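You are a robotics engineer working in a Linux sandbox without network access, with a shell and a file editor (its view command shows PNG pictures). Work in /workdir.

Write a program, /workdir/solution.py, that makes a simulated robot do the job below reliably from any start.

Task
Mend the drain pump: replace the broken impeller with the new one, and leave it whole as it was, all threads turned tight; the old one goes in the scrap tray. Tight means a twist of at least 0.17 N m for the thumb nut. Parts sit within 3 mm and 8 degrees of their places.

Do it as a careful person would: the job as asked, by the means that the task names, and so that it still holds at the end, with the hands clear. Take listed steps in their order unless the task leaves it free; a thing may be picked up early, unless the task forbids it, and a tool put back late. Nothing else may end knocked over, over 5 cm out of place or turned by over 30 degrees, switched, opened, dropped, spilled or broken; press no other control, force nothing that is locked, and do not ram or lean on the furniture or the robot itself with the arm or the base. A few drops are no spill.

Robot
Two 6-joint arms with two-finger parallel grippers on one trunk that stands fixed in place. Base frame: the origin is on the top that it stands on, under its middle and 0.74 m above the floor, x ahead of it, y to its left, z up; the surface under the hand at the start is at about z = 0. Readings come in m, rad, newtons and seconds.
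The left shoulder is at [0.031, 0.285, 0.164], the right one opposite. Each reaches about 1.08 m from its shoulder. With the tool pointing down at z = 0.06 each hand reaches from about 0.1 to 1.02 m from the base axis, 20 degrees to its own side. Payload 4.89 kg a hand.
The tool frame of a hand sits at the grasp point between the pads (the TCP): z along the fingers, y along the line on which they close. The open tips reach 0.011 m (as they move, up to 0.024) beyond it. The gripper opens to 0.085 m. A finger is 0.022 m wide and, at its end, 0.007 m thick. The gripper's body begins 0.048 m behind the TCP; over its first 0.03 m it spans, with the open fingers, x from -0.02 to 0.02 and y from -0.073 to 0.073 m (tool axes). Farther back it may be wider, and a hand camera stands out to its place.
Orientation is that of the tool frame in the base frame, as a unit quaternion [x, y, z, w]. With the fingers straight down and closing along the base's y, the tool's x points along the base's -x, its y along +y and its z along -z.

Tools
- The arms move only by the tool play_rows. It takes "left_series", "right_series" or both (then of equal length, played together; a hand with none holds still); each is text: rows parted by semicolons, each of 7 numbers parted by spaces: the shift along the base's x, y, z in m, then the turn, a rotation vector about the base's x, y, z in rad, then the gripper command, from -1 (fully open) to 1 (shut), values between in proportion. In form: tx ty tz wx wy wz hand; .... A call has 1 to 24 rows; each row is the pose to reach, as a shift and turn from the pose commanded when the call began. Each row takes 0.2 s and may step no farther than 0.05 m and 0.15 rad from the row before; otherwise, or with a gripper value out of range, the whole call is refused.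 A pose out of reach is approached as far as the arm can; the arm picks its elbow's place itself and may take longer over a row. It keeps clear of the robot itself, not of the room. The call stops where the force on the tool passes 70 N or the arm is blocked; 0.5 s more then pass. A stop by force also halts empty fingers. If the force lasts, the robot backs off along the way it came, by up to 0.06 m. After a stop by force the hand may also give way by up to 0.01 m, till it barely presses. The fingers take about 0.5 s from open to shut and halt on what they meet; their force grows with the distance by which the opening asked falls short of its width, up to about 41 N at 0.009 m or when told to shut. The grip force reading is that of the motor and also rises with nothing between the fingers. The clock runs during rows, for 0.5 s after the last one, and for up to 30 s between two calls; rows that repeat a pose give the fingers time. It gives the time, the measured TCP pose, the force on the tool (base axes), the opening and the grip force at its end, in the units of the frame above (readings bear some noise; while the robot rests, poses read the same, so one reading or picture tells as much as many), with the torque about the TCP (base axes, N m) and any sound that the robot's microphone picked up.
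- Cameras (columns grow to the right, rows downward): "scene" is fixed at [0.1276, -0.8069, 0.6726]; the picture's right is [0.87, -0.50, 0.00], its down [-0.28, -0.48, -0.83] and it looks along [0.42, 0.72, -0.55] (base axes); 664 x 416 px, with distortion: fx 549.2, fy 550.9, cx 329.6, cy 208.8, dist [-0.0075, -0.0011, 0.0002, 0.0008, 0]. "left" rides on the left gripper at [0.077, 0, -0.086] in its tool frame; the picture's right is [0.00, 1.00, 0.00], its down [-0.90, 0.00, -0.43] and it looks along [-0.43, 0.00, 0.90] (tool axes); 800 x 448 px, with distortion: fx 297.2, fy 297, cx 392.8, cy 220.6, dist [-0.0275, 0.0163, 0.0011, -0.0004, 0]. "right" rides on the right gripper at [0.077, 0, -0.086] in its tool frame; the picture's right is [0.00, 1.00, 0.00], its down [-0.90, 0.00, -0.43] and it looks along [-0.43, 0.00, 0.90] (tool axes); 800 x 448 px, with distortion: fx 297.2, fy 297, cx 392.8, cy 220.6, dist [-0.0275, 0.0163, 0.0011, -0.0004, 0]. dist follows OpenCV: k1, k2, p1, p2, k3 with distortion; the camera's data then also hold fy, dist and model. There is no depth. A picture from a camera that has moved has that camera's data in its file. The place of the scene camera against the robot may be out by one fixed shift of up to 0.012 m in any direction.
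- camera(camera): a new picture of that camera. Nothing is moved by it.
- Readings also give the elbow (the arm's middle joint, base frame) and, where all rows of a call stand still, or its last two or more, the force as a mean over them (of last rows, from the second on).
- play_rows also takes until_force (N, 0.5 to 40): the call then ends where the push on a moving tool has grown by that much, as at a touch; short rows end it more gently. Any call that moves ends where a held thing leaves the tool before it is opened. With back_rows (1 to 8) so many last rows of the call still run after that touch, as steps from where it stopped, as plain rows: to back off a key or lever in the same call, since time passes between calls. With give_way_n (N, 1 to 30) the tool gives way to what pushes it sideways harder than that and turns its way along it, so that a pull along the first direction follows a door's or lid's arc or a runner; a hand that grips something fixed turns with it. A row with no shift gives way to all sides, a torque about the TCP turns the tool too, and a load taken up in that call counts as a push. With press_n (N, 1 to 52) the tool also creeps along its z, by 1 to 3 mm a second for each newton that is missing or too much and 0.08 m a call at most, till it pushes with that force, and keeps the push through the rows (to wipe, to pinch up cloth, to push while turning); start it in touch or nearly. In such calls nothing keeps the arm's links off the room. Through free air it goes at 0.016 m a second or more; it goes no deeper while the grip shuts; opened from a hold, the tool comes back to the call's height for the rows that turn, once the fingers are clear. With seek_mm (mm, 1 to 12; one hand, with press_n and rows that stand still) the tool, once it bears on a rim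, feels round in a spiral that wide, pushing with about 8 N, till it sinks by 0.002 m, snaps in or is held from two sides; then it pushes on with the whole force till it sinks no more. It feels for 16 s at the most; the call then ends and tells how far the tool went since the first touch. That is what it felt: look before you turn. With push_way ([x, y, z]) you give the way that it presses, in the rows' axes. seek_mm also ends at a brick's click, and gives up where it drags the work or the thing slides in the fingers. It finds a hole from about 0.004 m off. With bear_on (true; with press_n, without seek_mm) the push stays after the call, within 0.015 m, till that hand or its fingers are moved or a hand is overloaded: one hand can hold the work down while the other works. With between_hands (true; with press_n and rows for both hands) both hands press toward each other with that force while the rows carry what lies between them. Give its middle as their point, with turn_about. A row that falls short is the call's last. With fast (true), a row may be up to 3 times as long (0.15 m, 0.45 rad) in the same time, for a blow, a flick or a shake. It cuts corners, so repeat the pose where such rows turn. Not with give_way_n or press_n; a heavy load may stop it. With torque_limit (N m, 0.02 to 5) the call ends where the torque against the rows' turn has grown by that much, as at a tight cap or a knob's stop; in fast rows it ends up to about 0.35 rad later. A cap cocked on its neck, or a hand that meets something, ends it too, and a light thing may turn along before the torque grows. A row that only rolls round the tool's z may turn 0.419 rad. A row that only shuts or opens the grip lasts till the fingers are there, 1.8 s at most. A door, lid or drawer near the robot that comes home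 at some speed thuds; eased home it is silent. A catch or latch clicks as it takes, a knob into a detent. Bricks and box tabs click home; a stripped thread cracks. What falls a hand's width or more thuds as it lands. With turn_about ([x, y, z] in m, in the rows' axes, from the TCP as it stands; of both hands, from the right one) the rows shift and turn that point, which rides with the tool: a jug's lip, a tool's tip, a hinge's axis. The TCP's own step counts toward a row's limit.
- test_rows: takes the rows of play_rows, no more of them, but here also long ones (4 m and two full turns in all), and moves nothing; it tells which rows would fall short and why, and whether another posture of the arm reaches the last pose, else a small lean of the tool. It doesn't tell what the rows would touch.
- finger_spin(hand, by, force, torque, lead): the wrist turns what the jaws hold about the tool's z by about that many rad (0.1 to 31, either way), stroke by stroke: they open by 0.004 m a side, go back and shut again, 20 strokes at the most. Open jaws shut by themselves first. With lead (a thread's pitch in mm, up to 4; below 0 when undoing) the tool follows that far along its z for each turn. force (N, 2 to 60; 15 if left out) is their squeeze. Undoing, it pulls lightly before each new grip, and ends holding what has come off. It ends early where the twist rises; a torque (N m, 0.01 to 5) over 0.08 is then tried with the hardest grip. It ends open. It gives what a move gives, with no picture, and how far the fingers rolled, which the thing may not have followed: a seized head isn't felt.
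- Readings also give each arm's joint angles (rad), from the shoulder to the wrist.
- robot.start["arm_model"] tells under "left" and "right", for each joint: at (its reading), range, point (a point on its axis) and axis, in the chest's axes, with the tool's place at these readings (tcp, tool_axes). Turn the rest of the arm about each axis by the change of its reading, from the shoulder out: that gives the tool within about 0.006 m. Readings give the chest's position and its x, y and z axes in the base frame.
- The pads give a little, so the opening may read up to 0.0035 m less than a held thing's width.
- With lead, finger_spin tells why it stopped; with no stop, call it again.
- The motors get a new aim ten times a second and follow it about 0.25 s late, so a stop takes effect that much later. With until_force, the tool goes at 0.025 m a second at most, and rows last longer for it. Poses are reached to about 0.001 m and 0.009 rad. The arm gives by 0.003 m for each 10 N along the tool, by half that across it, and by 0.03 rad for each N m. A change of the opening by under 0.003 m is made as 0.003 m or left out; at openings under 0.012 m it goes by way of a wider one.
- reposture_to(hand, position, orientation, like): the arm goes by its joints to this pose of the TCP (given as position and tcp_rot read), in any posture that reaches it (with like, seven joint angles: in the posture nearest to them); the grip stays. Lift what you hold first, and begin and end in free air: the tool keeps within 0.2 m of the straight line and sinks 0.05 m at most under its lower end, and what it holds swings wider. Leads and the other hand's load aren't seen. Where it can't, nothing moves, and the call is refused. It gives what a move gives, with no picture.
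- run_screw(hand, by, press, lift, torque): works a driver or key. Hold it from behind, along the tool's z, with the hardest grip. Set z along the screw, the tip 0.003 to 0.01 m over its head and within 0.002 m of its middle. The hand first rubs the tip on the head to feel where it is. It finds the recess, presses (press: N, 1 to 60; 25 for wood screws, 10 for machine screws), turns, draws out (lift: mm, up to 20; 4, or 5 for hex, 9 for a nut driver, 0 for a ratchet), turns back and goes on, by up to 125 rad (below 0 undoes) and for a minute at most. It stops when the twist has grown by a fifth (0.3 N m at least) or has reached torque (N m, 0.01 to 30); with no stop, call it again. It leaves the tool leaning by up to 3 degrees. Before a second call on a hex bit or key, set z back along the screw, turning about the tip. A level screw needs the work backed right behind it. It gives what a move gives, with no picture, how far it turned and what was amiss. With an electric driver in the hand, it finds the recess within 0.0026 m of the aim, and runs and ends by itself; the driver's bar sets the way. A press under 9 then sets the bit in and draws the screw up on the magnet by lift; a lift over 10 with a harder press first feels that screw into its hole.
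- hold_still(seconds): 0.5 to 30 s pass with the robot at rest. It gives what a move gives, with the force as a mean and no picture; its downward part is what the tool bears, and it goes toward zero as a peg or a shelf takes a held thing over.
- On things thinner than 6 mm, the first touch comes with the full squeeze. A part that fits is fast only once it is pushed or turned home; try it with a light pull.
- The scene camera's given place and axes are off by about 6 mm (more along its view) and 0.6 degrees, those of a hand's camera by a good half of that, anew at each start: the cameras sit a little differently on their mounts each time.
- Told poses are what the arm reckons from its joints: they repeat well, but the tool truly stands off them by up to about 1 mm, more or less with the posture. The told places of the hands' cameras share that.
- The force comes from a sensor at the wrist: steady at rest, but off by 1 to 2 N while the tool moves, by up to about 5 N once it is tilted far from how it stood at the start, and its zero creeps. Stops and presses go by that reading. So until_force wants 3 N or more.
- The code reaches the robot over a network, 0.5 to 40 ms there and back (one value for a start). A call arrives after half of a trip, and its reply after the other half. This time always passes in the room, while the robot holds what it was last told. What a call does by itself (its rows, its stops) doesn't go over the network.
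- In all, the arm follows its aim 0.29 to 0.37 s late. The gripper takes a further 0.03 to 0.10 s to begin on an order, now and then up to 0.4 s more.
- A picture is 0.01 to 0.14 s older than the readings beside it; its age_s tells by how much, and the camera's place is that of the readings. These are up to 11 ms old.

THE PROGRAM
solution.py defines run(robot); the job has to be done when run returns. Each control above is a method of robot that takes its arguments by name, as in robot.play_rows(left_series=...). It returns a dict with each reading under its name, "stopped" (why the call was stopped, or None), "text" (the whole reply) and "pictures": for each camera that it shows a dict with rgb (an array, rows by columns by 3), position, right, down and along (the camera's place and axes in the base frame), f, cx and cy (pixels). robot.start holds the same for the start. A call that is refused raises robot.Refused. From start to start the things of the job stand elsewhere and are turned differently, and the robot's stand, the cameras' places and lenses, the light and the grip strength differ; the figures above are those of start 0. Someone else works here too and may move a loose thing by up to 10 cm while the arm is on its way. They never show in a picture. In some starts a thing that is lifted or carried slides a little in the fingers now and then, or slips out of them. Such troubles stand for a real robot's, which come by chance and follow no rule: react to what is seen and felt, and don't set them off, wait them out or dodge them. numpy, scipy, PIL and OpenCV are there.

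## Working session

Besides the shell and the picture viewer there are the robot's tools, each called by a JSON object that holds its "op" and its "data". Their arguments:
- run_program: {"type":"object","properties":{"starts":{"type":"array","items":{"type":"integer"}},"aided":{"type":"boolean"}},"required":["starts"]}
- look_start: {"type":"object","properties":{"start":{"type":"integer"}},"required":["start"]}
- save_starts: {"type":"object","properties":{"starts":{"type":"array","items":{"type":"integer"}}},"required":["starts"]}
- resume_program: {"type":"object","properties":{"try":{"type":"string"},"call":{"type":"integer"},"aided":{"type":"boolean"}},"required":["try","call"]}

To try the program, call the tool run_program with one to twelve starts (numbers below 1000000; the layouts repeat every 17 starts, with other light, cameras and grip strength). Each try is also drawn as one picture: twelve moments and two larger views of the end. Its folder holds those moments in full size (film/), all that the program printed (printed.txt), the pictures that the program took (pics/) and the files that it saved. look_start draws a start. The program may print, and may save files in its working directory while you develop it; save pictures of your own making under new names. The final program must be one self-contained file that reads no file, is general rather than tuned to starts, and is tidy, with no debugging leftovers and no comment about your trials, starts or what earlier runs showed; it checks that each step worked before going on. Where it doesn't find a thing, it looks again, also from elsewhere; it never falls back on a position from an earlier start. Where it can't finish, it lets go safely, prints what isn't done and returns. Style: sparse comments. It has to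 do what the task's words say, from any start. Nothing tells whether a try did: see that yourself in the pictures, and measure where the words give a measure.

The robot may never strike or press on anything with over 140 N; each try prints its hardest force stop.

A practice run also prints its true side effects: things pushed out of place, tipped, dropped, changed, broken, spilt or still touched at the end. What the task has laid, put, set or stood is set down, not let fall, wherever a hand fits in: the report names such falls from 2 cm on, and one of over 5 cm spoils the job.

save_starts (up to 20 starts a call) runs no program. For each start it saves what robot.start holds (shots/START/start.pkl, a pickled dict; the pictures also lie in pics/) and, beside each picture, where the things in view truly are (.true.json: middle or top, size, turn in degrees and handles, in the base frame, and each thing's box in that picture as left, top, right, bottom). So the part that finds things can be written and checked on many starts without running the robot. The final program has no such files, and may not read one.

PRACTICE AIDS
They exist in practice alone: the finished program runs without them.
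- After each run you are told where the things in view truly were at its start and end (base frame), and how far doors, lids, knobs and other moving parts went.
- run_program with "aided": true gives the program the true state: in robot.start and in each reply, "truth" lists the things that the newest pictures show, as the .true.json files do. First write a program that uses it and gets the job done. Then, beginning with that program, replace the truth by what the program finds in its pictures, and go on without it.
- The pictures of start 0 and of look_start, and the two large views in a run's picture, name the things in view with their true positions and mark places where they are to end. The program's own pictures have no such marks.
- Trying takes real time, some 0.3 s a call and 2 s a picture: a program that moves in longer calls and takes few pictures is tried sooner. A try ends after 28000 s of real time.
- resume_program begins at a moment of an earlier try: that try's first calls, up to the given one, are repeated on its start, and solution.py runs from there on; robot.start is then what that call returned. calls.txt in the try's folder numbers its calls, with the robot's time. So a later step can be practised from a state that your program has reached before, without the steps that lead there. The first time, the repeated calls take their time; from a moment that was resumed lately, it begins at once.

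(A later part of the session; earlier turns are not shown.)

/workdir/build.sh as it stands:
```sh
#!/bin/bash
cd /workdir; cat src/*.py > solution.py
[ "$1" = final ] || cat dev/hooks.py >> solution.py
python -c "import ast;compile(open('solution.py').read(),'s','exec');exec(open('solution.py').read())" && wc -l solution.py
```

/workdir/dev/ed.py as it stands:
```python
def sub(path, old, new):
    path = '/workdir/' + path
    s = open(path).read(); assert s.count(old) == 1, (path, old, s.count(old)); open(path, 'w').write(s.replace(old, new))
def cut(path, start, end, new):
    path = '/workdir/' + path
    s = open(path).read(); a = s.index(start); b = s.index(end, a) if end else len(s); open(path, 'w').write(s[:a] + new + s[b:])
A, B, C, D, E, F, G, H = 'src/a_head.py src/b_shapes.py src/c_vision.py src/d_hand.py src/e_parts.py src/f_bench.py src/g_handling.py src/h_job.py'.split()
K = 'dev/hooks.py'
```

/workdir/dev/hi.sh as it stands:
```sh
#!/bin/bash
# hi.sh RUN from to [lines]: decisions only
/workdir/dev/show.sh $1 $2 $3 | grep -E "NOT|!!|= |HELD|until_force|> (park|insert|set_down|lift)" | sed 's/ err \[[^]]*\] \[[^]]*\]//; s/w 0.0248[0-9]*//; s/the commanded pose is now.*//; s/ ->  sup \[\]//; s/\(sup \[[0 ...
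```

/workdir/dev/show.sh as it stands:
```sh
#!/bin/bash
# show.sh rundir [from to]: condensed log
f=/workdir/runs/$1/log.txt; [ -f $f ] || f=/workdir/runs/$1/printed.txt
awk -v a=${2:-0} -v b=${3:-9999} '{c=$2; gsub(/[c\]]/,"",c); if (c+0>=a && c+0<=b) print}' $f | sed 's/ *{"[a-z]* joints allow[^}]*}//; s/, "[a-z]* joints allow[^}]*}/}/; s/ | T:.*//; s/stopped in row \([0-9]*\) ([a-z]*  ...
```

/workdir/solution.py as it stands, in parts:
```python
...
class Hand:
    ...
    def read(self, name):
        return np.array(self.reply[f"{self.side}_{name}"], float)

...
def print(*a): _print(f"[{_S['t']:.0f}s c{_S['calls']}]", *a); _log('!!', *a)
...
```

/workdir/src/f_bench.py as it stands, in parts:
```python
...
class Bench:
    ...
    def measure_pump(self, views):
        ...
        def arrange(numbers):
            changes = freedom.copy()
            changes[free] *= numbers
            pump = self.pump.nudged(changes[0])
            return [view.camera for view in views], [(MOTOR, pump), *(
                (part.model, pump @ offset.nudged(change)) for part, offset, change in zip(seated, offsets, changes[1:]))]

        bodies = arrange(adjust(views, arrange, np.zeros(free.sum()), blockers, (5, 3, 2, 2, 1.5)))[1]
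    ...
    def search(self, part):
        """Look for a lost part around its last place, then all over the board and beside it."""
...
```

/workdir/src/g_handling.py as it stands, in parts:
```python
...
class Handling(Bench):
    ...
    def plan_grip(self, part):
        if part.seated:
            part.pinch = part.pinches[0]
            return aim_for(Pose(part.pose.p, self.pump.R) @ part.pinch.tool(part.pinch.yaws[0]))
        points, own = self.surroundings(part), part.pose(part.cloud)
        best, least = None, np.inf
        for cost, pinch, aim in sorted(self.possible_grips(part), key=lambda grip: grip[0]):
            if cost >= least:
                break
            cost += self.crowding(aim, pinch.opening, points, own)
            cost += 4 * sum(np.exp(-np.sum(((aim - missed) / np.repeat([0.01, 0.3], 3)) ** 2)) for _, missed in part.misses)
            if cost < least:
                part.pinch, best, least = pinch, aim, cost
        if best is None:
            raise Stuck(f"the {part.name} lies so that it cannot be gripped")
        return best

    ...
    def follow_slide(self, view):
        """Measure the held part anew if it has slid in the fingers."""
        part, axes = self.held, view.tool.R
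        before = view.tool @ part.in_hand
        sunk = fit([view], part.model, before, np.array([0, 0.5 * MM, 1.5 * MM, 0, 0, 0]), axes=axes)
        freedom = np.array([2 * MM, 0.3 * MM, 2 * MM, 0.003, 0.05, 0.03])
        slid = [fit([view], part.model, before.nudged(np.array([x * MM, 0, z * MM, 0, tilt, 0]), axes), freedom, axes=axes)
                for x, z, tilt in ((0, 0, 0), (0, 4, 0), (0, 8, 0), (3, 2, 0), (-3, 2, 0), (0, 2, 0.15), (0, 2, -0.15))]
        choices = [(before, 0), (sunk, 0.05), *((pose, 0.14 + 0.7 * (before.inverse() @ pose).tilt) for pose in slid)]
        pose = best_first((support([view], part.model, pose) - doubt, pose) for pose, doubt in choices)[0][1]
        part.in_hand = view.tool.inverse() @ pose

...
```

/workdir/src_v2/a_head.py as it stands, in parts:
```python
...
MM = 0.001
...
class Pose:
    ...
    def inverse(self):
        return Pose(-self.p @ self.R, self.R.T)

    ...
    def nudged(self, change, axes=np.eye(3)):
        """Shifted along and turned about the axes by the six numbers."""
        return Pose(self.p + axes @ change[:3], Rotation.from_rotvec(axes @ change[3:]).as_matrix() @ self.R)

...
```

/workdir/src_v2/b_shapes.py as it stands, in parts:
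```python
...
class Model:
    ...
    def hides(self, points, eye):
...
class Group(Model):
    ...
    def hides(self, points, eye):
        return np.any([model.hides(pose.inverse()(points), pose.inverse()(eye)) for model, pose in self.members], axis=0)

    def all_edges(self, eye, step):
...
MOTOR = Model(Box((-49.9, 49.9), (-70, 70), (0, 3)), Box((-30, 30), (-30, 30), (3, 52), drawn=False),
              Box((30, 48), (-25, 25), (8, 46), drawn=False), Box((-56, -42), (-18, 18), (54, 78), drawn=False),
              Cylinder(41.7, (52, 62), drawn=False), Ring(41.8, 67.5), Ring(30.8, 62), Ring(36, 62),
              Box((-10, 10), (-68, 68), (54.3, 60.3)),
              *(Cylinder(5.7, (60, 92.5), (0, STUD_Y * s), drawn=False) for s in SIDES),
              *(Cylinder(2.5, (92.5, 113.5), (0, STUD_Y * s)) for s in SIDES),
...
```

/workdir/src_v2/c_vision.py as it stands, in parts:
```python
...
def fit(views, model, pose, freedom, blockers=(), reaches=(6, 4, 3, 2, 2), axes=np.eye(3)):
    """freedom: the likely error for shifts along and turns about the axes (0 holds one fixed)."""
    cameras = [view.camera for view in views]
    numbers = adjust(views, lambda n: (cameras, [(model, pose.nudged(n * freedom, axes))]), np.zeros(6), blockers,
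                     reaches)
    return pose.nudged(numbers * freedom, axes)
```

```bash
cd /workdir && nproc; (python dev/hunts.py 027_start2:4,5,6,7,8 > /tmp/h2.txt & python dev/hunts.py 027_start4:4,5,6,7,8,9 > /tmp/h4.txt & python dev/hunts.py 027_start7 027_start12 > /tmp/h7.txt & python dev/hunts.py 027_start11 027_start16 > /tmp/h11.txt; wait); cat /tmp/h2.txt /tmp/h4.txt /tmp/h7.txt /tmp/h11.txt | grep -v "^   grip" | cut -c1-140
```

```text
2
027_start2 4 46 broken impeller 0.31 [428 -60 70] tilt 0 70s | T [368 -314 21]/117
027_start2 5 50 broken impeller 0.26 [260 -98 25] tilt 90 68s | T [368 -314 21]/117
027_start2 6 54 broken impeller 0.28 [363 -92 89] tilt 0 73s | T [368 -314 21]/117
027_start2 7 59 broken impeller 0.31 [364 -33 84] tilt 23 62s | T [368 -314 21]/117
027_start2 8 63 broken impeller 0.28 [269 -100 25] tilt 90 48s | T [368 -314 21]/117
027_start4 4 40 broken impeller 0.28 [417 -101 74] tilt 23 73s | T [418 -358 22]/0
027_start4 5 45 broken impeller 0.26 [365 -97 99] tilt 23 72s | T [418 -358 22]/0
027_start4 6 49 broken impeller 0.28 [416 -159 27] tilt 23 72s | T [418 -358 22]/0
027_start4 7 53 broken impeller 0.29 [370 -160 17] tilt 0 54s | T [418 -358 22]/0
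027_start4 8 57 broken impeller 0.28 [418 -100 74] tilt 23 51s | T [418 -358 22]/0
027_start4 9 61 broken impeller 0.28 [368 -164 22] tilt 23 33s | T [418 -358 22]/0
027_start7 1 19 clamp plate 0.74 [310 35 13] tilt 0 47s | T [310 34 16]/0
027_start12 1 19 clamp plate 0.73 [314 44 14] tilt 0 45s | T [314 45 16]/0
027_start12 2 35 broken impeller 0.62 [469 -212 23] tilt 1 69s | T [469 -211 26]/0
027_start12 3 47 new impeller 0.72 [405 67 19] tilt 0 73s | T [404 68 22]/0
027_start11 1 19 clamp plate 0.60 [438 -58 16] tilt 4 51s | T [438 -60 19]/4
027_start11 2 23 clamp plate 0.61 [438 -59 16] tilt 4 46s | T [438 -60 19]/4
027_start11 3 67 clamp plate 0.71 [342 40 13] tilt 0 40s | T [342 39 16]/0
027_start11 4 74 clamp plate 0.71 [354 -9 13] tilt 0 44s | T [354 -10 16]/0
027_start11 5 81 clamp plate 0.64 [357 -47 16] tilt 3 47s | T [357 -48 19]/3
027_start16 1 28 broken impeller 0.55 [413 -176 17] tilt 0 52s | T [412 -175 22]/0
027_start16 2 40 new impeller 0.62 [383 81 17] tilt 0 49s | T [382 82 22]/0
027_start16 3 47 new impeller 0.62 [387 37 17] tilt 0 34s | T [386 38 22]/0
027_start16 4 54 new impeller 0.63 [387 37 17] tilt 0 32s | T [386 38 22]/0
```

```bash
cd /workdir && ./build.sh final && awk 'length>120{print FILENAME": "FNR": "length}' src/*.py; python -m pyflakes solution.py 2>&1 | head; python - <<'EOF'
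import ast,re
s=open('/workdir/solution.py').read()
t=ast.parse(s)
names=set()
for n in ast.walk(t):
    if isinstance(n,(ast.FunctionDef,ast.ClassDef)): names.add(n.name)
    if isinstance(n,ast.Assign):
        for x in ast.walk(n):
            if isinstance(x,ast.Name) and isinstance(x.ctx,ast.Store): names.add(x.id)
            if isinstance(x,ast.Attribute) and isinstance(x.ctx,ast.Store): names.add(x.attr)
    if isinstance(n,(ast.Import,ast.ImportFrom)):
        for a in n.names: names.add(a.asname or a.name)
print([n for n in names if len(re.findall(r'\b'+n+r'\b',s))<2])
EOF
```

```text
1522 solution.py
src/b_shapes.py: 119: 121
src/f_bench.py: 166: 122
src/g_handling.py: 40: 124
src/g_handling.py: 115: 123
python3.13: No module named pyflakes
['__matmul__', '__call__']
```

```bash
cd /workdir && cat > /tmp/e.py <<'EOF'
exec(open('/workdir/dev/ed.py').read())
sub(B, '''        return np.any([model.hides(pose.inverse()(points), pose.inverse()(eye)) for model, pose in self.members], axis=0)
''', '''        backs = [(model, pose.inverse()) for model, pose in self.members]
        return np.any([model.hides(back(points), back(eye)) for model, back in backs], axis=0)
''')
sub(F, '''            return [view.camera for view in views], [(MOTOR, pump), *(
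                (part.model, pump @ offset.nudged(change)) for part, offset, change in zip(seated, offsets, changes[1:]))]
''', '''            poses = [pump @ offset.nudged(change) for offset, change in zip(offsets, changes[1:])]
            return [view.camera for view in views], [(MOTOR, pump), *zip((p.model for p in seated), poses)]
''')
sub(G, '''            cost += 4 * sum(np.exp(-np.sum(((aim - missed) / np.repeat([0.01, 0.3], 3)) ** 2)) for _, missed in part.misses)
''', '''            for _, missed in part.misses:
                cost += 4 * np.exp(-np.sum(((aim - missed) / np.repeat([0.01, 0.3], 3)) ** 2))
''')
sub(G, '''        slid = [fit([view], part.model, before.nudged(np.array([x * MM, 0, z * MM, 0, tilt, 0]), axes), freedom, axes=axes)
                for x, z, tilt in ((0, 0, 0), (0, 4, 0), (0, 8, 0), (3, 2, 0), (-3, 2, 0), (0, 2, 0.15), (0, 2, -0.15))]
''', '''        guesses = ((0, 0, 0), (0, 4, 0), (0, 8, 0), (3, 2, 0), (-3, 2, 0), (0, 2, 0.15), (0, 2, -0.15))
        starts = [before.nudged(np.array([x * MM, 0, z * MM, 0, tilt, 0]), axes) for x, z, tilt in guesses]
        slid = [fit([view], part.model, start, freedom, axes=axes) for start in starts]
''')
EOF
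python /tmp/e.py && awk 'length>120{print FILENAME": "FNR": "length}' src/*.py; ./build.sh
```

```text
1590 solution.py
```

{"op": "run_program", "data": {"starts": [100,101,102,103,104,105,106,107,108,109,110,111], "aided": false}}

```text
start 100: the program ran to its end; ended at 887 s after 469 calls; force stops 0; side effects: none; picture: runs/028_start100/film.png
truly, at the start (base frame, m): pump housing middle [0.376, -0.07, 0.104], turned -90.0 degrees; clamp plate middle [0.394, -0.07, 0.111], turned -90.0 degrees; new impeller middle [0.381, 0.109, 0.022], turned 104.0 degrees; thumb nut middle [0.394, -0.014, 0.117], turned -90.0 degrees; thumb nut middle [0.394, -0.126, 0.117], turned -90.0 degrees; scrap tray top [0.388, -0.218, 0.013], turned -100.0 degrees; pump leaflet middle [0.632, -0.07, 0.133], turned -90.0 degrees; pump motor middle [0.391, -0.07, 0.066], turned -90.0 degrees; pump board middle [0.364, -0.07, 0.009], turned -90.0 degrees
truly, at the end (base frame, m): pump housing middle [0.377, -0.069, 0.104], turned -90.0 degrees; clamp plate middle [0.394, -0.069, 0.111], turned -90.0 degrees; new impeller middle [0.395, -0.069, 0.086], turned 0.0 degrees; thumb nut middle [0.395, -0.013, 0.117], turned 48.0 degrees; thumb nut middle [0.395, -0.125, 0.117], turned 101.0 degrees; broken impeller middle [0.386, -0.217, 0.026], turned -151.0 degrees; scrap tray top [0.389, -0.218, 0.013], turned -100.0 degrees; pump motor middle [0.392, -0.069, 0.066], turned -90.0 degrees; pump board middle [0.365, -0.07, 0.009], turned -90.0 degrees; pump leaflet middle [0.632, -0.07, 0.133], turned -90.0 degrees; scrap tray middle [0.389, -0.218, 0.022], turned -100.0 degrees
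[438s c211] Trying again: the new impeller needs a better grip.
[885s c468] The pump is mended.

start 101: the program ran to its end; ended at 856 s after 442 calls; force stops 0; side effects: none; picture: runs/028_start101/film.png
truly, at the start (base frame, m): pump housing middle [0.376, -0.07, 0.104], turned -90.0 degrees; clamp plate middle [0.394, -0.07, 0.111], turned -90.0 degrees; new impeller middle [0.375, 0.152, 0.022], turned -72.0 degrees; thumb nut middle [0.394, -0.014, 0.117], turned -90.0 degrees; thumb nut middle [0.394, -0.126, 0.117], turned -90.0 degrees; scrap tray top [0.434, -0.29, 0.013], turned -90.0 degrees; pump leaflet middle [0.63, -0.051, 0.133], turned -91.0 degrees; scrap tray middle [0.434, -0.29, 0.022], turned -90.0 degrees; pump motor middle [0.391, -0.07, 0.066], turned -90.0 degrees; pump board middle [0.364, -0.07, 0.009], turned -90.0 degrees
truly, at the end (base frame, m): pump housing middle [0.375, -0.068, 0.104], turned -90.0 degrees; clamp plate middle [0.392, -0.068, 0.111], turned -90.0 degrees; new impeller middle [0.393, -0.069, 0.086], turned 179.0 degrees; thumb nut middle [0.394, -0.013, 0.117], turned 77.0 degrees; thumb nut middle [0.393, -0.125, 0.117], turned 94.0 degrees; broken impeller middle [0.432, -0.29, 0.026], turned 180.0 degrees; scrap tray top [0.434, -0.289, 0.013], turned -90.0 degrees; pump motor middle [0.39, -0.069, 0.066], turned -90.0 degrees; pump board middle [0.364, -0.069, 0.009], turned -90.0 degrees; pump leaflet middle [0.63, -0.051, 0.133], turned -91.0 degrees; scrap tray middle [0.434, -0.289, 0.022], turned -90.0 degrees
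[276s c121] Trying again: the housing slipped from the fingers.
[854s c441] The pump is mended.

start 102: the program ran to its end; ended at 824 s after 439 calls; force stops 0; side effects: none; picture: runs/028_start102/film.png
truly, at the start (base frame, m): pump housing middle [0.376, -0.07, 0.104], turned -90.0 degrees; clamp plate middle [0.394, -0.07, 0.111], turned -90.0 degrees; new impeller middle [0.389, 0.116, 0.022], turned -21.0 degrees; thumb nut middle [0.394, -0.014, 0.117], turned -90.0 degrees; thumb nut middle [0.394, -0.126, 0.117], turned -90.0 degrees; broken impeller middle [0.394, -0.07, 0.086], turned -90.0 degrees; scrap tray top [0.434, -0.29, 0.013], turned -90.0 degrees; pump leaflet middle [0.631, -0.095, 0.133], turned -89.0 degrees; scrap tray middle [0.434, -0.29, 0.022], turned -90.0 degrees; pump motor middle [0.391, -0.07, 0.066], turned -90.0 degrees; pump board middle [0.364, -0.07, 0.009], turned -90.0 degrees
truly, at the end (base frame, m): pump housing middle [0.375, -0.072, 0.104], turned -90.0 degrees; clamp plate middle [0.392, -0.072, 0.111], turned -90.0 degrees; new impeller middle [0.393, -0.071, 0.086], turned -180.0 degrees; thumb nut middle [0.394, -0.015, 0.117], turned 65.0 degrees; thumb nut middle [0.393, -0.127, 0.117], turned 94.0 degrees; broken impeller middle [0.433, -0.291, 0.026], turned 179.0 degrees; scrap tray top [0.434, -0.291, 0.013], turned -90.0 degrees; pump motor middle [0.39, -0.071, 0.066], turned -90.0 degrees; pump board middle [0.364, -0.071, 0.009], turned -90.0 degrees; pump leaflet middle [0.631, -0.095, 0.133], turned -89.0 degrees; scrap tray middle [0.434, -0.291, 0.022], turned -90.0 degrees
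[822s c438] The pump is mended.

start 103: the program ran to its end; ended at 853 s after 452 calls; force stops 0; side effects: none; picture: runs/028_start103/film.png
truly, at the start (base frame, m): pump housing middle [0.376, -0.07, 0.104], turned -90.0 degrees; clamp plate middle [0.394, -0.07, 0.111], turned -90.0 degrees; new impeller middle [0.329, 0.071, 0.022], turned 134.0 degrees; thumb nut middle [0.394, -0.014, 0.117], turned -90.0 degrees; thumb nut middle [0.394, -0.126, 0.117], turned -90.0 degrees; broken impeller middle [0.394, -0.07, 0.086], turned -90.0 degrees; scrap tray top [0.434, -0.29, 0.013], turned -90.0 degrees; scrap tray middle [0.434, -0.29, 0.022], turned -90.0 degrees; pump leaflet middle [0.633, -0.083, 0.133], turned -91.0 degrees; pump motor middle [0.391, -0.07, 0.066], turned -90.0 degrees; pump board middle [0.364, -0.07, 0.009], turned -90.0 degrees
truly, at the end (base frame, m): pump housing middle [0.376, -0.068, 0.104], turned -90.0 degrees; clamp plate middle [0.394, -0.068, 0.111], turned -90.0 degrees; new impeller middle [0.395, -0.068, 0.087], turned 4.0 degrees; thumb nut middle [0.395, -0.013, 0.117], turned 70.0 degrees; thumb nut middle [0.394, -0.125, 0.117], turned 95.0 degrees; broken impeller middle [0.43, -0.29, 0.026], turned -180.0 degrees; scrap tray top [0.434, -0.289, 0.013], turned -90.0 degrees; pump motor middle [0.392, -0.069, 0.066], turned -90.0 degrees; pump board middle [0.364, -0.069, 0.009], turned -90.0 degrees; pump leaflet middle [0.633, -0.083, 0.133], turned -91.0 degrees; scrap tray middle [0.434, -0.289, 0.022], turned -90.0 degrees
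[852s c451] The pump is mended.

start 104: the program ran to its end; ended at 801 s after 418 calls; force stops 0; side effects: none; picture: runs/028_start104/film.png
truly, at the start (base frame, m): pump housing middle [0.376, -0.07, 0.104], turned -90.0 degrees; clamp plate middle [0.394, -0.07, 0.111], turned -90.0 degrees; new impeller middle [0.407, 0.197, 0.022], turned 55.0 degrees; thumb nut middle [0.394, -0.014, 0.117], turned -90.0 degrees; thumb nut middle [0.394, -0.126, 0.117], turned -90.0 degrees; scrap tray top [0.396, -0.216, 0.013], turned 173.0 degrees; pump leaflet middle [0.632, -0.101, 0.133], turned -89.0 degrees; pump motor middle [0.391, -0.07, 0.066], turned -90.0 degrees; scrap tray middle [0.396, -0.216, 0.022], turned 173.0 degrees
truly, at the end (base frame, m): pump housing middle [0.374, -0.069, 0.104], turned -90.0 degrees; clamp plate middle [0.392, -0.069, 0.111], turned -90.0 degrees; new impeller middle [0.393, -0.069, 0.086], turned -90.0 degrees; thumb nut middle [0.393, -0.013, 0.117], turned 76.0 degrees; thumb nut middle [0.393, -0.125, 0.117], turned 103.0 degrees; broken impeller middle [0.393, -0.216, 0.026], turned -91.0 degrees; scrap tray top [0.395, -0.216, 0.013], turned 173.0 degrees; pump motor middle [0.39, -0.069, 0.066], turned -90.0 degrees; pump board middle [0.363, -0.07, 0.009], turned -90.0 degrees; pump leaflet middle [0.632, -0.101, 0.133], turned -89.0 degrees; scrap tray middle [0.395, -0.216, 0.022], turned 173.0 degrees
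[799s c417] The pump is mended.

start 105: the program ran to its end; ended at 850 s after 451 calls; force stops 0; side effects: none; picture: runs/028_start105/film.png
truly, at the start (base frame, m): pump housing middle [0.376, -0.07, 0.104], turned -90.0 degrees; clamp plate middle [0.394, -0.07, 0.111], turned -90.0 degrees; new impeller middle [0.429, 0.169, 0.022], turned -90.0 degrees; thumb nut middle [0.394, -0.014, 0.117], turned -90.0 degrees; thumb nut middle [0.394, -0.126, 0.117], turned -90.0 degrees; scrap tray top [0.434, -0.29, 0.013], turned -90.0 degrees; pump leaflet middle [0.632, -0.07, 0.133], turned -90.0 degrees; scrap tray middle [0.434, -0.29, 0.022], turned -90.0 degrees; pump motor middle [0.391, -0.07, 0.066], turned -90.0 degrees; pump board middle [0.364, -0.07, 0.009], turned -90.0 degrees
truly, at the end (base frame, m): pump housing middle [0.374, -0.067, 0.104], turned -89.0 degrees; clamp plate middle [0.392, -0.068, 0.111], turned -90.0 degrees; new impeller middle [0.393, -0.069, 0.086], turned 180.0 degrees; thumb nut middle [0.393, -0.013, 0.117], turned 74.0 degrees; thumb nut middle [0.393, -0.125, 0.117], turned 66.0 degrees; broken impeller middle [0.433, -0.289, 0.026], turned -180.0 degrees; scrap tray top [0.433, -0.289, 0.013], turned -90.0 degrees; pump motor middle [0.39, -0.069, 0.066], turned -90.0 degrees; pump board middle [0.363, -0.069, 0.009], turned -90.0 degrees; pump leaflet middle [0.632, -0.07, 0.133], turned -90.0 degrees; scrap tray middle [0.433, -0.289, 0.022], turned -90.0 degrees
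[848s c450] The pump is mended.

start 106: the program ran to its end; ended at 866 s after 474 calls; force stops 0; side effects: none; picture: runs/028_start106/film.png
truly, at the start (base frame, m): pump housing middle [0.376, -0.07, 0.104], turned -90.0 degrees; clamp plate middle [0.394, -0.07, 0.111], turned -90.0 degrees; new impeller middle [0.409, 0.082, 0.022], turned 43.0 degrees; thumb nut middle [0.394, -0.014, 0.117], turned -90.0 degrees; thumb nut middle [0.394, -0.126, 0.117], turned -90.0 degrees; scrap tray top [0.402, -0.206, 0.013], turned -173.0 degrees; pump leaflet middle [0.636, -0.033, 0.133], turned -90.0 degrees; pump motor middle [0.391, -0.07, 0.066], turned -90.0 degrees
truly, at the end (base frame, m): pump housing middle [0.377, -0.069, 0.104], turned -90.0 degrees; clamp plate middle [0.394, -0.069, 0.111], turned -90.0 degrees; new impeller middle [0.395, -0.069, 0.086], turned -90.0 degrees; thumb nut middle [0.395, -0.013, 0.117], turned 33.0 degrees; thumb nut middle [0.394, -0.125, 0.117], turned 92.0 degrees; broken impeller middle [0.402, -0.205, 0.026], turned -92.0 degrees; scrap tray top [0.403, -0.206, 0.013], turned -173.0 degrees; pump motor middle [0.392, -0.069, 0.066], turned -90.0 degrees; pump board middle [0.365, -0.07, 0.009], turned -90.0 degrees; scrap tray middle [0.403, -0.206, 0.022], turned -173.0 degrees; pump leaflet middle [0.636, -0.033, 0.133], turned -90.0 degrees
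[864s c473] The pump is mended.

start 107: the program ran to its end; ended at 793 s after 430 calls; force stops 0; side effects: none; picture: runs/028_start107/film.png
truly, at the start (base frame, m): pump housing middle [0.376, -0.07, 0.104], turned -90.0 degrees; clamp plate middle [0.394, -0.07, 0.111], turned -90.0 degrees; new impeller middle [0.346, 0.043, 0.022], turned -144.0 degrees; thumb nut middle [0.394, -0.014, 0.117], turned -90.0 degrees; thumb nut middle [0.394, -0.126, 0.117], turned -90.0 degrees; scrap tray top [0.434, -0.29, 0.013], turned -90.0 degrees; pump leaflet middle [0.634, -0.084, 0.133], turned -90.0 degrees; scrap tray middle [0.434, -0.29, 0.022], turned -90.0 degrees; pump motor middle [0.391, -0.07, 0.066], turned -90.0 degrees; pump board middle [0.364, -0.07, 0.009], turned -90.0 degrees
truly, at the end (base frame, m): pump housing middle [0.375, -0.07, 0.104], turned -88.0 degrees; clamp plate middle [0.392, -0.071, 0.111], turned -90.0 degrees; new impeller middle [0.393, -0.071, 0.086], turned -90.0 degrees; thumb nut middle [0.393, -0.015, 0.117], turned 97.0 degrees; thumb nut middle [0.393, -0.127, 0.117], turned 86.0 degrees; broken impeller middle [0.433, -0.29, 0.026], turned 180.0 degrees; scrap tray top [0.434, -0.29, 0.013], turned -90.0 degrees; pump motor middle [0.39, -0.071, 0.066], turned -90.0 degrees; pump board middle [0.364, -0.07, 0.009], turned -90.0 degrees; pump leaflet middle [0.634, -0.084, 0.133], turned -90.0 degrees; scrap tray middle [0.434, -0.29, 0.022], turned -90.0 degrees
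[791s c429] The pump is mended.

start 108: the program ran to its end; ended at 1043 s after 542 calls; force stops 0; side effects: none; picture: runs/028_start108/film.png
truly, at the start (base frame, m): pump housing middle [0.376, -0.07, 0.104], turned -90.0 degrees; clamp plate middle [0.394, -0.07, 0.111], turned -90.0 degrees; new impeller middle [0.399, 0.085, 0.022], turned 137.0 degrees; thumb nut middle [0.394, -0.014, 0.117], turned -90.0 degrees; thumb nut middle [0.394, -0.126, 0.117], turned -90.0 degrees; scrap tray top [0.434, -0.29, 0.013], turned -90.0 degrees; scrap tray middle [0.434, -0.29, 0.022], turned -90.0 degrees; pump leaflet middle [0.627, -0.053, 0.133], turned -90.0 degrees; pump motor middle [0.391, -0.07, 0.066], turned -90.0 degrees
truly, at the end (base frame, m): pump housing middle [0.377, -0.07, 0.104], turned -91.0 degrees; clamp plate middle [0.394, -0.07, 0.111], turned -91.0 degrees; new impeller middle [0.395, -0.069, 0.086], turned -1.0 degrees; thumb nut middle [0.395, -0.013, 0.117], turned 60.0 degrees; thumb nut middle [0.394, -0.125, 0.117], turned 104.0 degrees; broken impeller middle [0.432, -0.289, 0.026], turned 179.0 degrees; scrap tray top [0.435, -0.29, 0.013], turned -90.0 degrees; pump motor middle [0.392, -0.069, 0.066], turned -91.0 degrees; pump board middle [0.365, -0.07, 0.009], turned -90.0 degrees; pump leaflet middle [0.627, -0.053, 0.133], turned -90.0 degrees; scrap tray middle [0.435, -0.29, 0.022], turned -90.0 degrees
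[495s c237] Trying again: the new impeller needs a better grip.
[1041s c541] The pump is mended.

start 109: the program ran to its end; ended at 810 s after 442 calls; force stops 0; side effects: none; picture: runs/028_start109/film.png
truly, at the start (base frame, m): pump housing middle [0.376, -0.07, 0.104], turned -90.0 degrees; clamp plate middle [0.394, -0.07, 0.111], turned -90.0 degrees; new impeller middle [0.375, 0.071, 0.022], turned -106.0 degrees; thumb nut middle [0.394, -0.014, 0.117], turned -90.0 degrees; thumb nut middle [0.394, -0.126, 0.117], turned -90.0 degrees; scrap tray top [0.434, -0.29, 0.013], turned -90.0 degrees; scrap tray middle [0.434, -0.29, 0.022], turned -90.0 degrees; pump leaflet middle [0.634, -0.068, 0.133], turned -90.0 degrees; pump motor middle [0.391, -0.07, 0.066], turned -90.0 degrees; pump board middle [0.364, -0.07, 0.009], turned -90.0 degrees
truly, at the end (base frame, m): pump housing middle [0.375, -0.07, 0.104], turned -91.0 degrees; clamp plate middle [0.392, -0.07, 0.111], turned -91.0 degrees; new impeller middle [0.393, -0.07, 0.086], turned -1.0 degrees; thumb nut middle [0.394, -0.014, 0.117], turned 49.0 degrees; thumb nut middle [0.393, -0.126, 0.117], turned 87.0 degrees; broken impeller middle [0.431, -0.29, 0.026], turned -179.0 degrees; scrap tray top [0.433, -0.29, 0.013], turned -90.0 degrees; pump motor middle [0.39, -0.07, 0.066], turned -91.0 degrees; pump board middle [0.364, -0.07, 0.009], turned -90.0 degrees; pump leaflet middle [0.634, -0.068, 0.133], turned -90.0 degrees; scrap tray middle [0.433, -0.29, 0.022], turned -90.0 degrees
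[808s c441] The pump is mended.

start 110: the program ran to its end; ended at 875 s after 476 calls; force stops 0; side effects: none; picture: runs/028_start110/film.png
truly, at the start (base frame, m): pump housing middle [0.376, -0.07, 0.104], turned -90.0 degrees; clamp plate middle [0.394, -0.07, 0.111], turned -90.0 degrees; new impeller middle [0.414, 0.165, 0.022], turned 165.0 degrees; thumb nut middle [0.394, -0.014, 0.117], turned -90.0 degrees; thumb nut middle [0.394, -0.126, 0.117], turned -90.0 degrees; scrap tray top [0.434, -0.29, 0.013], turned -90.0 degrees; pump leaflet middle [0.632, -0.07, 0.133], turned -90.0 degrees; pump motor middle [0.391, -0.07, 0.066], turned -90.0 degrees; scrap tray middle [0.434, -0.29, 0.022], turned -90.0 degrees; pump board middle [0.364, -0.07, 0.009], turned -90.0 degrees
truly, at the end (base frame, m): pump housing middle [0.376, -0.071, 0.104], turned -90.0 degrees; clamp plate middle [0.393, -0.071, 0.111], turned -91.0 degrees; new impeller middle [0.394, -0.071, 0.086], turned -1.0 degrees; thumb nut middle [0.394, -0.015, 0.117], turned 89.0 degrees; thumb nut middle [0.393, -0.127, 0.117], turned 65.0 degrees; broken impeller middle [0.434, -0.29, 0.026], turned 179.0 degrees; scrap tray top [0.434, -0.291, 0.013], turned -90.0 degrees; pump motor middle [0.391, -0.071, 0.066], turned -91.0 degrees; pump board middle [0.364, -0.071, 0.009], turned -90.0 degrees; pump leaflet middle [0.632, -0.07, 0.133], turned -90.0 degrees; scrap tray middle [0.434, -0.291, 0.022], turned -90.0 degrees
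[29s c18] Trying again: the pump does not look as expected.
[873s c475] The pump is mended.

start 111: the program ran to its end; ended at 818 s after 446 calls; force stops 0; side effects: none; picture: runs/028_start111/film.png
truly, at the start (base frame, m): pump housing middle [0.376, -0.07, 0.104], turned -90.0 degrees; clamp plate middle [0.394, -0.07, 0.111], turned -90.0 degrees; new impeller middle [0.39, 0.193, 0.022], turned -53.0 degrees; thumb nut middle [0.394, -0.014, 0.117], turned -90.0 degrees; thumb nut middle [0.394, -0.126, 0.117], turned -90.0 degrees; scrap tray top [0.434, -0.29, 0.013], turned -90.0 degrees; pump leaflet middle [0.626, -0.063, 0.133], turned -90.0 degrees; scrap tray middle [0.434, -0.29, 0.022], turned -90.0 degrees; pump motor middle [0.391, -0.07, 0.066], turned -90.0 degrees; pump board middle [0.364, -0.07, 0.009], turned -90.0 degrees
truly, at the end (base frame, m): pump housing middle [0.374, -0.069, 0.104], turned -91.0 degrees; clamp plate middle [0.393, -0.069, 0.111], turned -91.0 degrees; new impeller middle [0.394, -0.07, 0.086], turned 180.0 degrees; thumb nut middle [0.394, -0.014, 0.117], turned 77.0 degrees; thumb nut middle [0.393, -0.126, 0.117], turned 92.0 degrees; broken impeller middle [0.431, -0.288, 0.026], turned 179.0 degrees; scrap tray top [0.434, -0.289, 0.013], turned -90.0 degrees; pump motor middle [0.391, -0.07, 0.066], turned -91.0 degrees; pump board middle [0.364, -0.069, 0.009], turned -90.0 degrees; pump leaflet middle [0.626, -0.063, 0.133], turned -90.0 degrees; scrap tray middle [0.434, -0.289, 0.022], turned -90.0 degrees
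[816s c445] The pump is mended.
```

```bash
cd /workdir; for s in 100 101 102 103 104 105 106 107 108 109 110 111; do python - $s <<'EOF'
import re,sys
L=open(f'/workdir/runs/028_start{sys.argv[1]}/log.txt').read().split('\n')
out=[];cur=None
for l in L:
    m=re.search(r'> tighten (\w+)',l)
    if m: cur=[m[1][0],[]]; out.append(cur)
    if '> inspect' in l: cur=None
    m=re.search(r'Mz (\S+) gap ([\d.]+)',l)
    if cur and m and float(m[2])<27: cur[1].append(float(m[1]))
F=max(sum(float(x)**2 for x in re.search(r' F\[(.*?)\]',l)[1].split())**.5 for l in L if ' F[' in l)
print(sys.argv[1],' '.join(f'{n}:{v[0]:.2f}->{v[-1]:.2f}' for n,v in out),f'maxF {F:.0f}')
EOF
done; echo; dev/hi.sh 028_start100 188 214 22; echo; dev/hi.sh 028_start108 210 250 26
```

```text
100 l:0.00->0.07 r:0.00->0.19 l:0.01->0.26 r:-0.09->0.24 maxF 35
101 l:0.02->0.11 r:0.01->0.23 l:0.05->0.31 r:0.01->0.27 maxF 35
102 l:-0.03->0.11 r:-0.03->0.18 l:0.05->0.26 r:0.01->0.28 maxF 34
103 l:0.03->0.12 r:0.02->0.25 l:0.02->0.37 r:0.01->0.31 maxF 30
104 l:0.00->0.12 r:0.00->0.21 l:0.02->0.27 r:-0.03->0.25 maxF 36
105 l:-0.01->0.10 r:0.00->0.20 l:0.02->0.33 r:-0.04->0.33 l:0.01->0.29 maxF 42
106 l:-0.01->0.13 r:-0.03->0.17 l:0.00->0.36 r:0.03->0.26 l:-0.08->0.51 r:0.04->0.27 maxF 34
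107 l:0.02->0.12 r:0.03->0.22 l:-0.10->0.21 r:0.10->0.27 maxF 45
108 l:-0.03->0.14 r:-0.01->0.21 l:0.01->0.38 r:0.02->0.27 l:0.03->0.44 r:0.05->0.27 maxF 37
109 l:0.01->0.15 r:-0.01->0.22 l:-0.03->0.29 r:0.05->0.31 l:-0.03->0.39 maxF 34
110 l:0.01->0.08 r:0.00->0.20 l:0.01->0.24 r:0.04->0.32 l:-0.02->0.28 maxF 44
111 l:0.03->0.13 r:0.03->0.23 l:0.07->0.30 r:0.01->0.34 maxF 34

[c189] = follow_slide new impeller -> sup [0.31, 0.84, 0.85] in hand [0.5 0.3 39.8] [-0.3 -0.0 90.1]
[c189] = measure_pump -> True sup [0.68] [395.2 -69.8 7.9] yaw -0.3 tilt 0.0 
[c191] ~r n=12 {'until_force': 5.0} to [395.8 -70.0 106.7] [-0.1 0.2 -0.2] F[0.5 -0.4 1.0] Mz -0.01 gap 14.8 NOT r4 force
[c192] ~r n=6 {'press_n': 10, 'seek_mm': 3} to [396.2 -69.7 126.4] [-0.3 0.5 -0.1] F[-0.5 -0.7 2.2] Mz -0.01 gap 14.8 NOT r6 it sank and bears again, or is held from two 
[c194] ~r n=5 {'until_force': 5.0} to [394.9 -70.0 106.7] [-0.2 0.2 -0.1] F[0.1 -0.6 1.4] Mz 0.0 gap 14.8 NOT r3 force
[c195] ~r n=6 {'press_n': 10, 'seek_mm': 3} to [394.8 -70.0 114.2] [-0.2 0.2 -0.1] F[0.9 0.8 1.7] Mz -0.03 gap 14.8 NOT r6 it sank and bears again, or is held from two si
[c197] ~r n=5 {'until_force': 5.0} to [393.0 -71.0 106.7] [0.3 -0.6 -0.1] F[0.7 -0.2 1.5] Mz -0.02 gap 14.8 NOT r3 force
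[c200] ~r n=7 {'until_force': 12} to [395.9 -71.3 131.6] [0.5 -0.1 -0.3] F[0.3 0.0 0.1] Mz -0.03 gap 14.8 
[c203] = follow_slide new impeller -> sup [0.35, 0.55, 0.69] in hand [3.4 0.3 39.8] [8.3 8.8 91.8]
[c203] = measure_pump -> True sup [0.68] [395.2 -70.4 7.9] yaw -0.2 tilt 0.0 
[c203] > park new impeller
[c206] = follow_slide new impeller -> sup [0.75, 0.8, 0.8] in hand [3.4 0.2 40.2] [8.3 8.8 91.8]
[c206] > set_down new impeller
[c208] ~r n=9 {'until_force': 5.0} to [321.9 194.9 56.1] [-0.5 -10.8 1.9] F[0.7 -0.3 0.1] Mz -0.01 gap 14.8 
[c209] ~r n=8 {'until_force': 5.0} to [321.9 194.9 42.1] [-0.5 -10.8 1.9] F[0.8 -0.1 -0.1] Mz -0.02 gap 14.8 NOT r7 force
[c211] !! Trying again: the new impeller needs a better grip.
[c211] = plan_grip new impeller [328.4 192.3 48.9] [0.0 0.0 -0.2] in part [0.0 0.0 41.0] w 0.0148
[c214] = spot new impeller -> True sup [0.77, 0.3, 0.31] [327.8 192.6 7.9] yaw -90.1 tilt 0.0
[c214] = plan_grip new impeller [327.8 192.6 48.9] [0.0 0.0 -0.1] in part [0.0 0.0 41.0] w 0.0148

[c210] ~r n=6 {'press_n': 10, 'seek_mm': 3} to [395.1 -69.1 115.3] [-0.7 -0.1 -0.6] F[0.8 1.2 1.4] Mz 0.0 gap 14.9 NOT r6 it sank and bears again, or is held from two sid
[c212] ~r n=5 {'until_force': 5.0} to [393.7 -71.2 106.8] [0.3 -0.3 -0.6] F[0.2 0.4 1.3] Mz 0.01 gap 14.9 NOT r3 force
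[c213] ~r n=6 {'press_n': 10, 'seek_mm': 3} to [393.8 -71.2 114.6] [0.3 -0.3 -0.6] F[0.4 -1.1 0.7] Mz 0.02 gap 14.9 NOT r6 it sank and bears again, or is held from two si
[c215] ~r n=7 {'until_force': 12} to [392.8 -69.0 131.8] [-0.3 -0.8 -0.6] F[0.2 -0.2 -0.2] Mz 0.0 gap 14.9 
[c218] = follow_slide new impeller -> sup [0.76, 0.77, 0.78] in hand [0.0 0.6 39.0] [-0.1 -0.1 89.9]
[c218] = measure_pump -> True sup [0.67] [394.7 -68.8 8.7] yaw -0.0 tilt 0.0 
[c220] ~r n=13 {'until_force': 5.0} to [394.8 -69.3 106.8] [-0.0 0.1 -0.1] F[0.4 -0.6 0.5] Mz -0.01 gap 14.9 NOT r4 force
[c221] ~r n=6 {'press_n': 10, 'seek_mm': 3} to [395.6 -69.5 126.7] [0.1 -0.3 0.3] F[-0.1 -0.4 2.3] Mz -0.01 gap 14.9 NOT r6 it sank and bears again, or is held from two s
[c223] ~r n=6 {'until_force': 5.0} to [394.8 -69.3 106.8] [-0.1 -0.3 0.3] F[0.2 0.1 1.4] Mz 0.0 gap 14.9 NOT r3 force
[c224] ~r n=6 {'press_n': 10, 'seek_mm': 3} to [394.8 -69.2 115.5] [-0.1 -0.3 0.3] F[-0.4 -0.5 1.4] Mz -0.02 gap 14.9 NOT r6 it sank and bears again, or is held from two 
[c226] ~r n=5 {'until_force': 5.0} to [393.5 -70.1 106.8] [-0.3 -0.8 0.2] F[0.1 0.1 1.0] Mz -0.01 gap 14.9 NOT r3 force
[c227] ~r n=6 {'press_n': 10, 'seek_mm': 3} to [393.5 -70.1 114.5] [-0.3 -0.8 0.2] F[1.0 0.2 1.1] Mz -0.01 gap 14.9 NOT r6 it sank and bears again, or is held from two si
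[c229] ~r n=7 {'until_force': 12} to [394.5 -70.7 131.6] [0.1 -0.5 0.3] F[0.1 0.2 -0.2] Mz -0.02 gap 14.9 
[c229] > park new impeller
[c232] = follow_slide new impeller -> sup [0.36, 0.54, 0.58] in hand [0.0 0.0 39.7] [-0.1 -0.1 89.9]
[c232] > set_down new impeller
[c234] ~r n=9 {'until_force': 5.0} to [324.8 196.3 56.4] [-0.0 0.1 -0.1] F[0.1 0.0 0.3] Mz 0.01 gap 14.9 
[c235] ~r n=8 {'until_force': 5.0} to [324.8 196.3 42.4] [-0.0 0.1 -0.1] F[0.3 0.0 0.3] Mz 0.01 gap 14.9 NOT r5 force
[c237] !! Trying again: the new impeller needs a better grip.
[c237] = plan_grip new impeller [324.8 196.7 49.7] [0.0 0.0 -0.1] in part [0.0 0.0 41.0] w 0.0148
[c240] = spot new impeller -> True sup [0.75, 0.35, 0.25] [324.7 197.3 8.7] yaw -89.5 tilt 0.0
[c240] = plan_grip new impeller [324.7 197.3 49.7] [0.0 0.0 0.5] in part [0.0 0.0 41.0] w 0.0148
[c242] ~r n=15 {'until_force': 10} to [324.7 197.3 70.5] [0.0 0.0 0.5] F[0.2 0.1 0.1] Mz 0.03 gap 26.4 
[c243] = spot new impeller -> True sup [0.71, 0.2, 0.18] [325.3 197.3 8.7] yaw -89.3 tilt 0.0
[c245] ~r n=5 {'until_force': 6} to [325.3 197.3 49.7] [0.0 0.0 0.7] F[0.0 -0.4 -0.1] Mz 0.02 gap 26.4 
[c247] = hold new impeller in hand [-0.8 0.4 41.1] [0.2 0.4 90.2]
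```

```bash
cd /workdir && dev/hi.sh 028_start101 108 140 20; echo; dev/hi.sh 028_start110 0 40 8; grep -h "fit_mount" runs/028_start*/log.txt | sed 's/.*-> //' | cut -c1-110
```

```text
[c109] = plan_grip housing [392.8 -69.2 135.5] [0.0 0.0 -0.0] in part [0.0 0.0 65.0] w 0.032
[c112] = measure_pump -> True sup [0.7] [393.2 -68.8 8.1] yaw 0.1 tilt 0.0 housing[-0.4 -0.7 0.1]-0.0
[c112] = plan_grip housing [392.8 -69.4 135.3] [0.0 0.0 0.1] in part [0.0 0.0 65.0] w 0.032
[c114] ~r n=5 {'until_force': 10} to [392.8 -69.4 170.0] [0.0 0.0 0.1] F[0.4 -0.2 0.2] Mz 0.0 gap 48.4 
[c115] = measure_pump -> True sup [0.73] [393.0 -68.8 8.1] yaw 0.0 tilt 0.0 housing[-0.4 -0.7 0.1]-0.1
[c117] ~r n=8 {'until_force': 6} to [392.5 -69.5 135.3] [0.0 0.0 0.0] F[0.0 -0.2 1.0] Mz 0.01 gap 48.4 
[c119] = hold housing in hand [-0.3 0.6 65.3] [-0.1 0.1 -0.2]
[c119] > lift housing
[c120] ~r n=7 {'until_force': 6.5} to [392.5 -69.5 151.3] [0.0 0.0 0.0] F[-0.1 -0.3 -0.9] Mz -0.01 gap 32.0 
[c120] > park housing
[c121] ~r n=3 to [392.5 -69.5 196.1] [0.0 0.0 0.0] F[0.2 -0.7 0.4] Mz 0.0 gap 0.0 NOT r3 the held thing left the tool; 
[c121] !! Trying again: the housing slipped from the fingers.
[c130] = measure_pump -> True sup [0.51] [393.0 -68.3 8.1] yaw -0.2 tilt 0.0 
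[c130] = hunt housing -> sup [0.77, 0.66, 0.42] merit 0.70 [399.3 -76.1 75.9] yaw -6.5 tilt 6.6
[c130] = plan_grip housing [394.4 -70.4 140.5] [-4.5 -4.9 -6.3] in part [0.0 0.0 65.0] w 0.032
[c133] = spot housing -> True sup [0.73] [399.4 -76.2 75.9] yaw -6.2 tilt 6.6
[c133] = plan_grip housing [394.4 -70.6 140.5] [-4.5 -4.9 -6.1] in part [0.0 0.0 65.0] w 0.032
[c135] ~r n=5 {'until_force': 10} to [391.8 -67.5 175.0] [-4.5 -4.9 -6.1] F[0.1 -0.2 1.1] Mz 0.01 gap 48.4 
[c136] = spot housing -> True sup [0.72] [399.2 -76.2 75.9] yaw -6.3 tilt 6.6
[c138] ~r n=8 {'until_force': 6} to [394.3 -70.5 140.5] [-4.5 -4.9 -6.1] F[0.3 0.0 1.0] Mz 0.0 gap 48.4 

[c18] = fit_mount -> False sup [0.75, 0.73, 0.72] [393.8 -70.3 2.4] yaw -0.0 tilt 0.0 
[c18] !! Trying again: the pump does not look as expected.
[c37] = fit_mount -> True sup [0.76, 0.76, 0.75] [393.7 -70.3 8.6] yaw 0.3 tilt 0.0 
[c37] = spot scrap tray -> True sup [0.49, 0.41] [432.2 -288.8 8.6] yaw 90.1 tilt 0.0
[c37] = spot new impeller -> True sup [0.72, 0.2, 0.24] [412.1 165.1 8.6] yaw 76.1 tilt 0.0
[c37] = plan_grip right thumb nut [394.0 -126.3 136.1] [0.0 0.0 0.3] in part [0.0 0.0 27.5] 
True sup [0.75, 0.74, 0.74, 0.7, 0.69, 0.69, 0.67, 0.65] [394.0 -70.0 7.9] yaw -0.1 tilt 0.0 
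True sup [0.77, 0.75, 0.75, 0.75, 0.72, 0.71, 0.69, 0.68] [393.1 -69.3 8.1] yaw 0.1 tilt 0.0 
True sup [0.8, 0.77, 0.76, 0.76, 0.75, 0.75, 0.74, 0.72] [393.6 -70.9 8.3] yaw -0.1 tilt 0.0 
True sup [0.72, 0.72, 0.71, 0.71, 0.66, 0.66, 0.63, 0.55] [394.2 -69.3 8.6] yaw -0.0 tilt 0.0 
True sup [0.79, 0.78, 0.75, 0.75, 0.75, 0.73, 0.73, 0.71] [393.5 -69.9 8.8] yaw 0.0 tilt 0.0 
True sup [0.75, 0.73, 0.73, 0.72, 0.72, 0.7, 0.68, 0.68] [393.4 -69.8 8.4] yaw -0.4 tilt 0.0 
True sup [0.78, 0.77, 0.77, 0.75, 0.74, 0.74, 0.73, 0.71] [394.8 -69.6 9.0] yaw 0.4 tilt 0.0 
True sup [0.79, 0.79, 0.78, 0.77, 0.76, 0.75, 0.75, 0.73] [393.3 -70.5 8.7] yaw 0.0 tilt 0.0 
True sup [0.74, 0.72, 0.72, 0.72, 0.71, 0.71, 0.71, 0.69] [394.6 -69.6 8.7] yaw -0.0 tilt 0.0 
True sup [0.71, 0.67, 0.67, 0.67, 0.64, 0.62, 0.61, 0.6] [392.8 -70.5 8.0] yaw -0.4 tilt 0.0 
False sup [0.75, 0.73, 0.72, 0.71, 0.69, 0.53, 0.48, 0.4] [393.8 -70.3 2.4] yaw -0.0 tilt 0.0 
True sup [0.76, 0.76, 0.75, 0.73, 0.72, 0.71, 0.7, 0.68] [393.7 -70.3 8.6] yaw 0.3 tilt 0.0 
True sup [0.78, 0.77, 0.75, 0.74, 0.73, 0.71, 0.69, 0.6] [393.0 -69.9 8.0] yaw 0.0 tilt 0.0 
```

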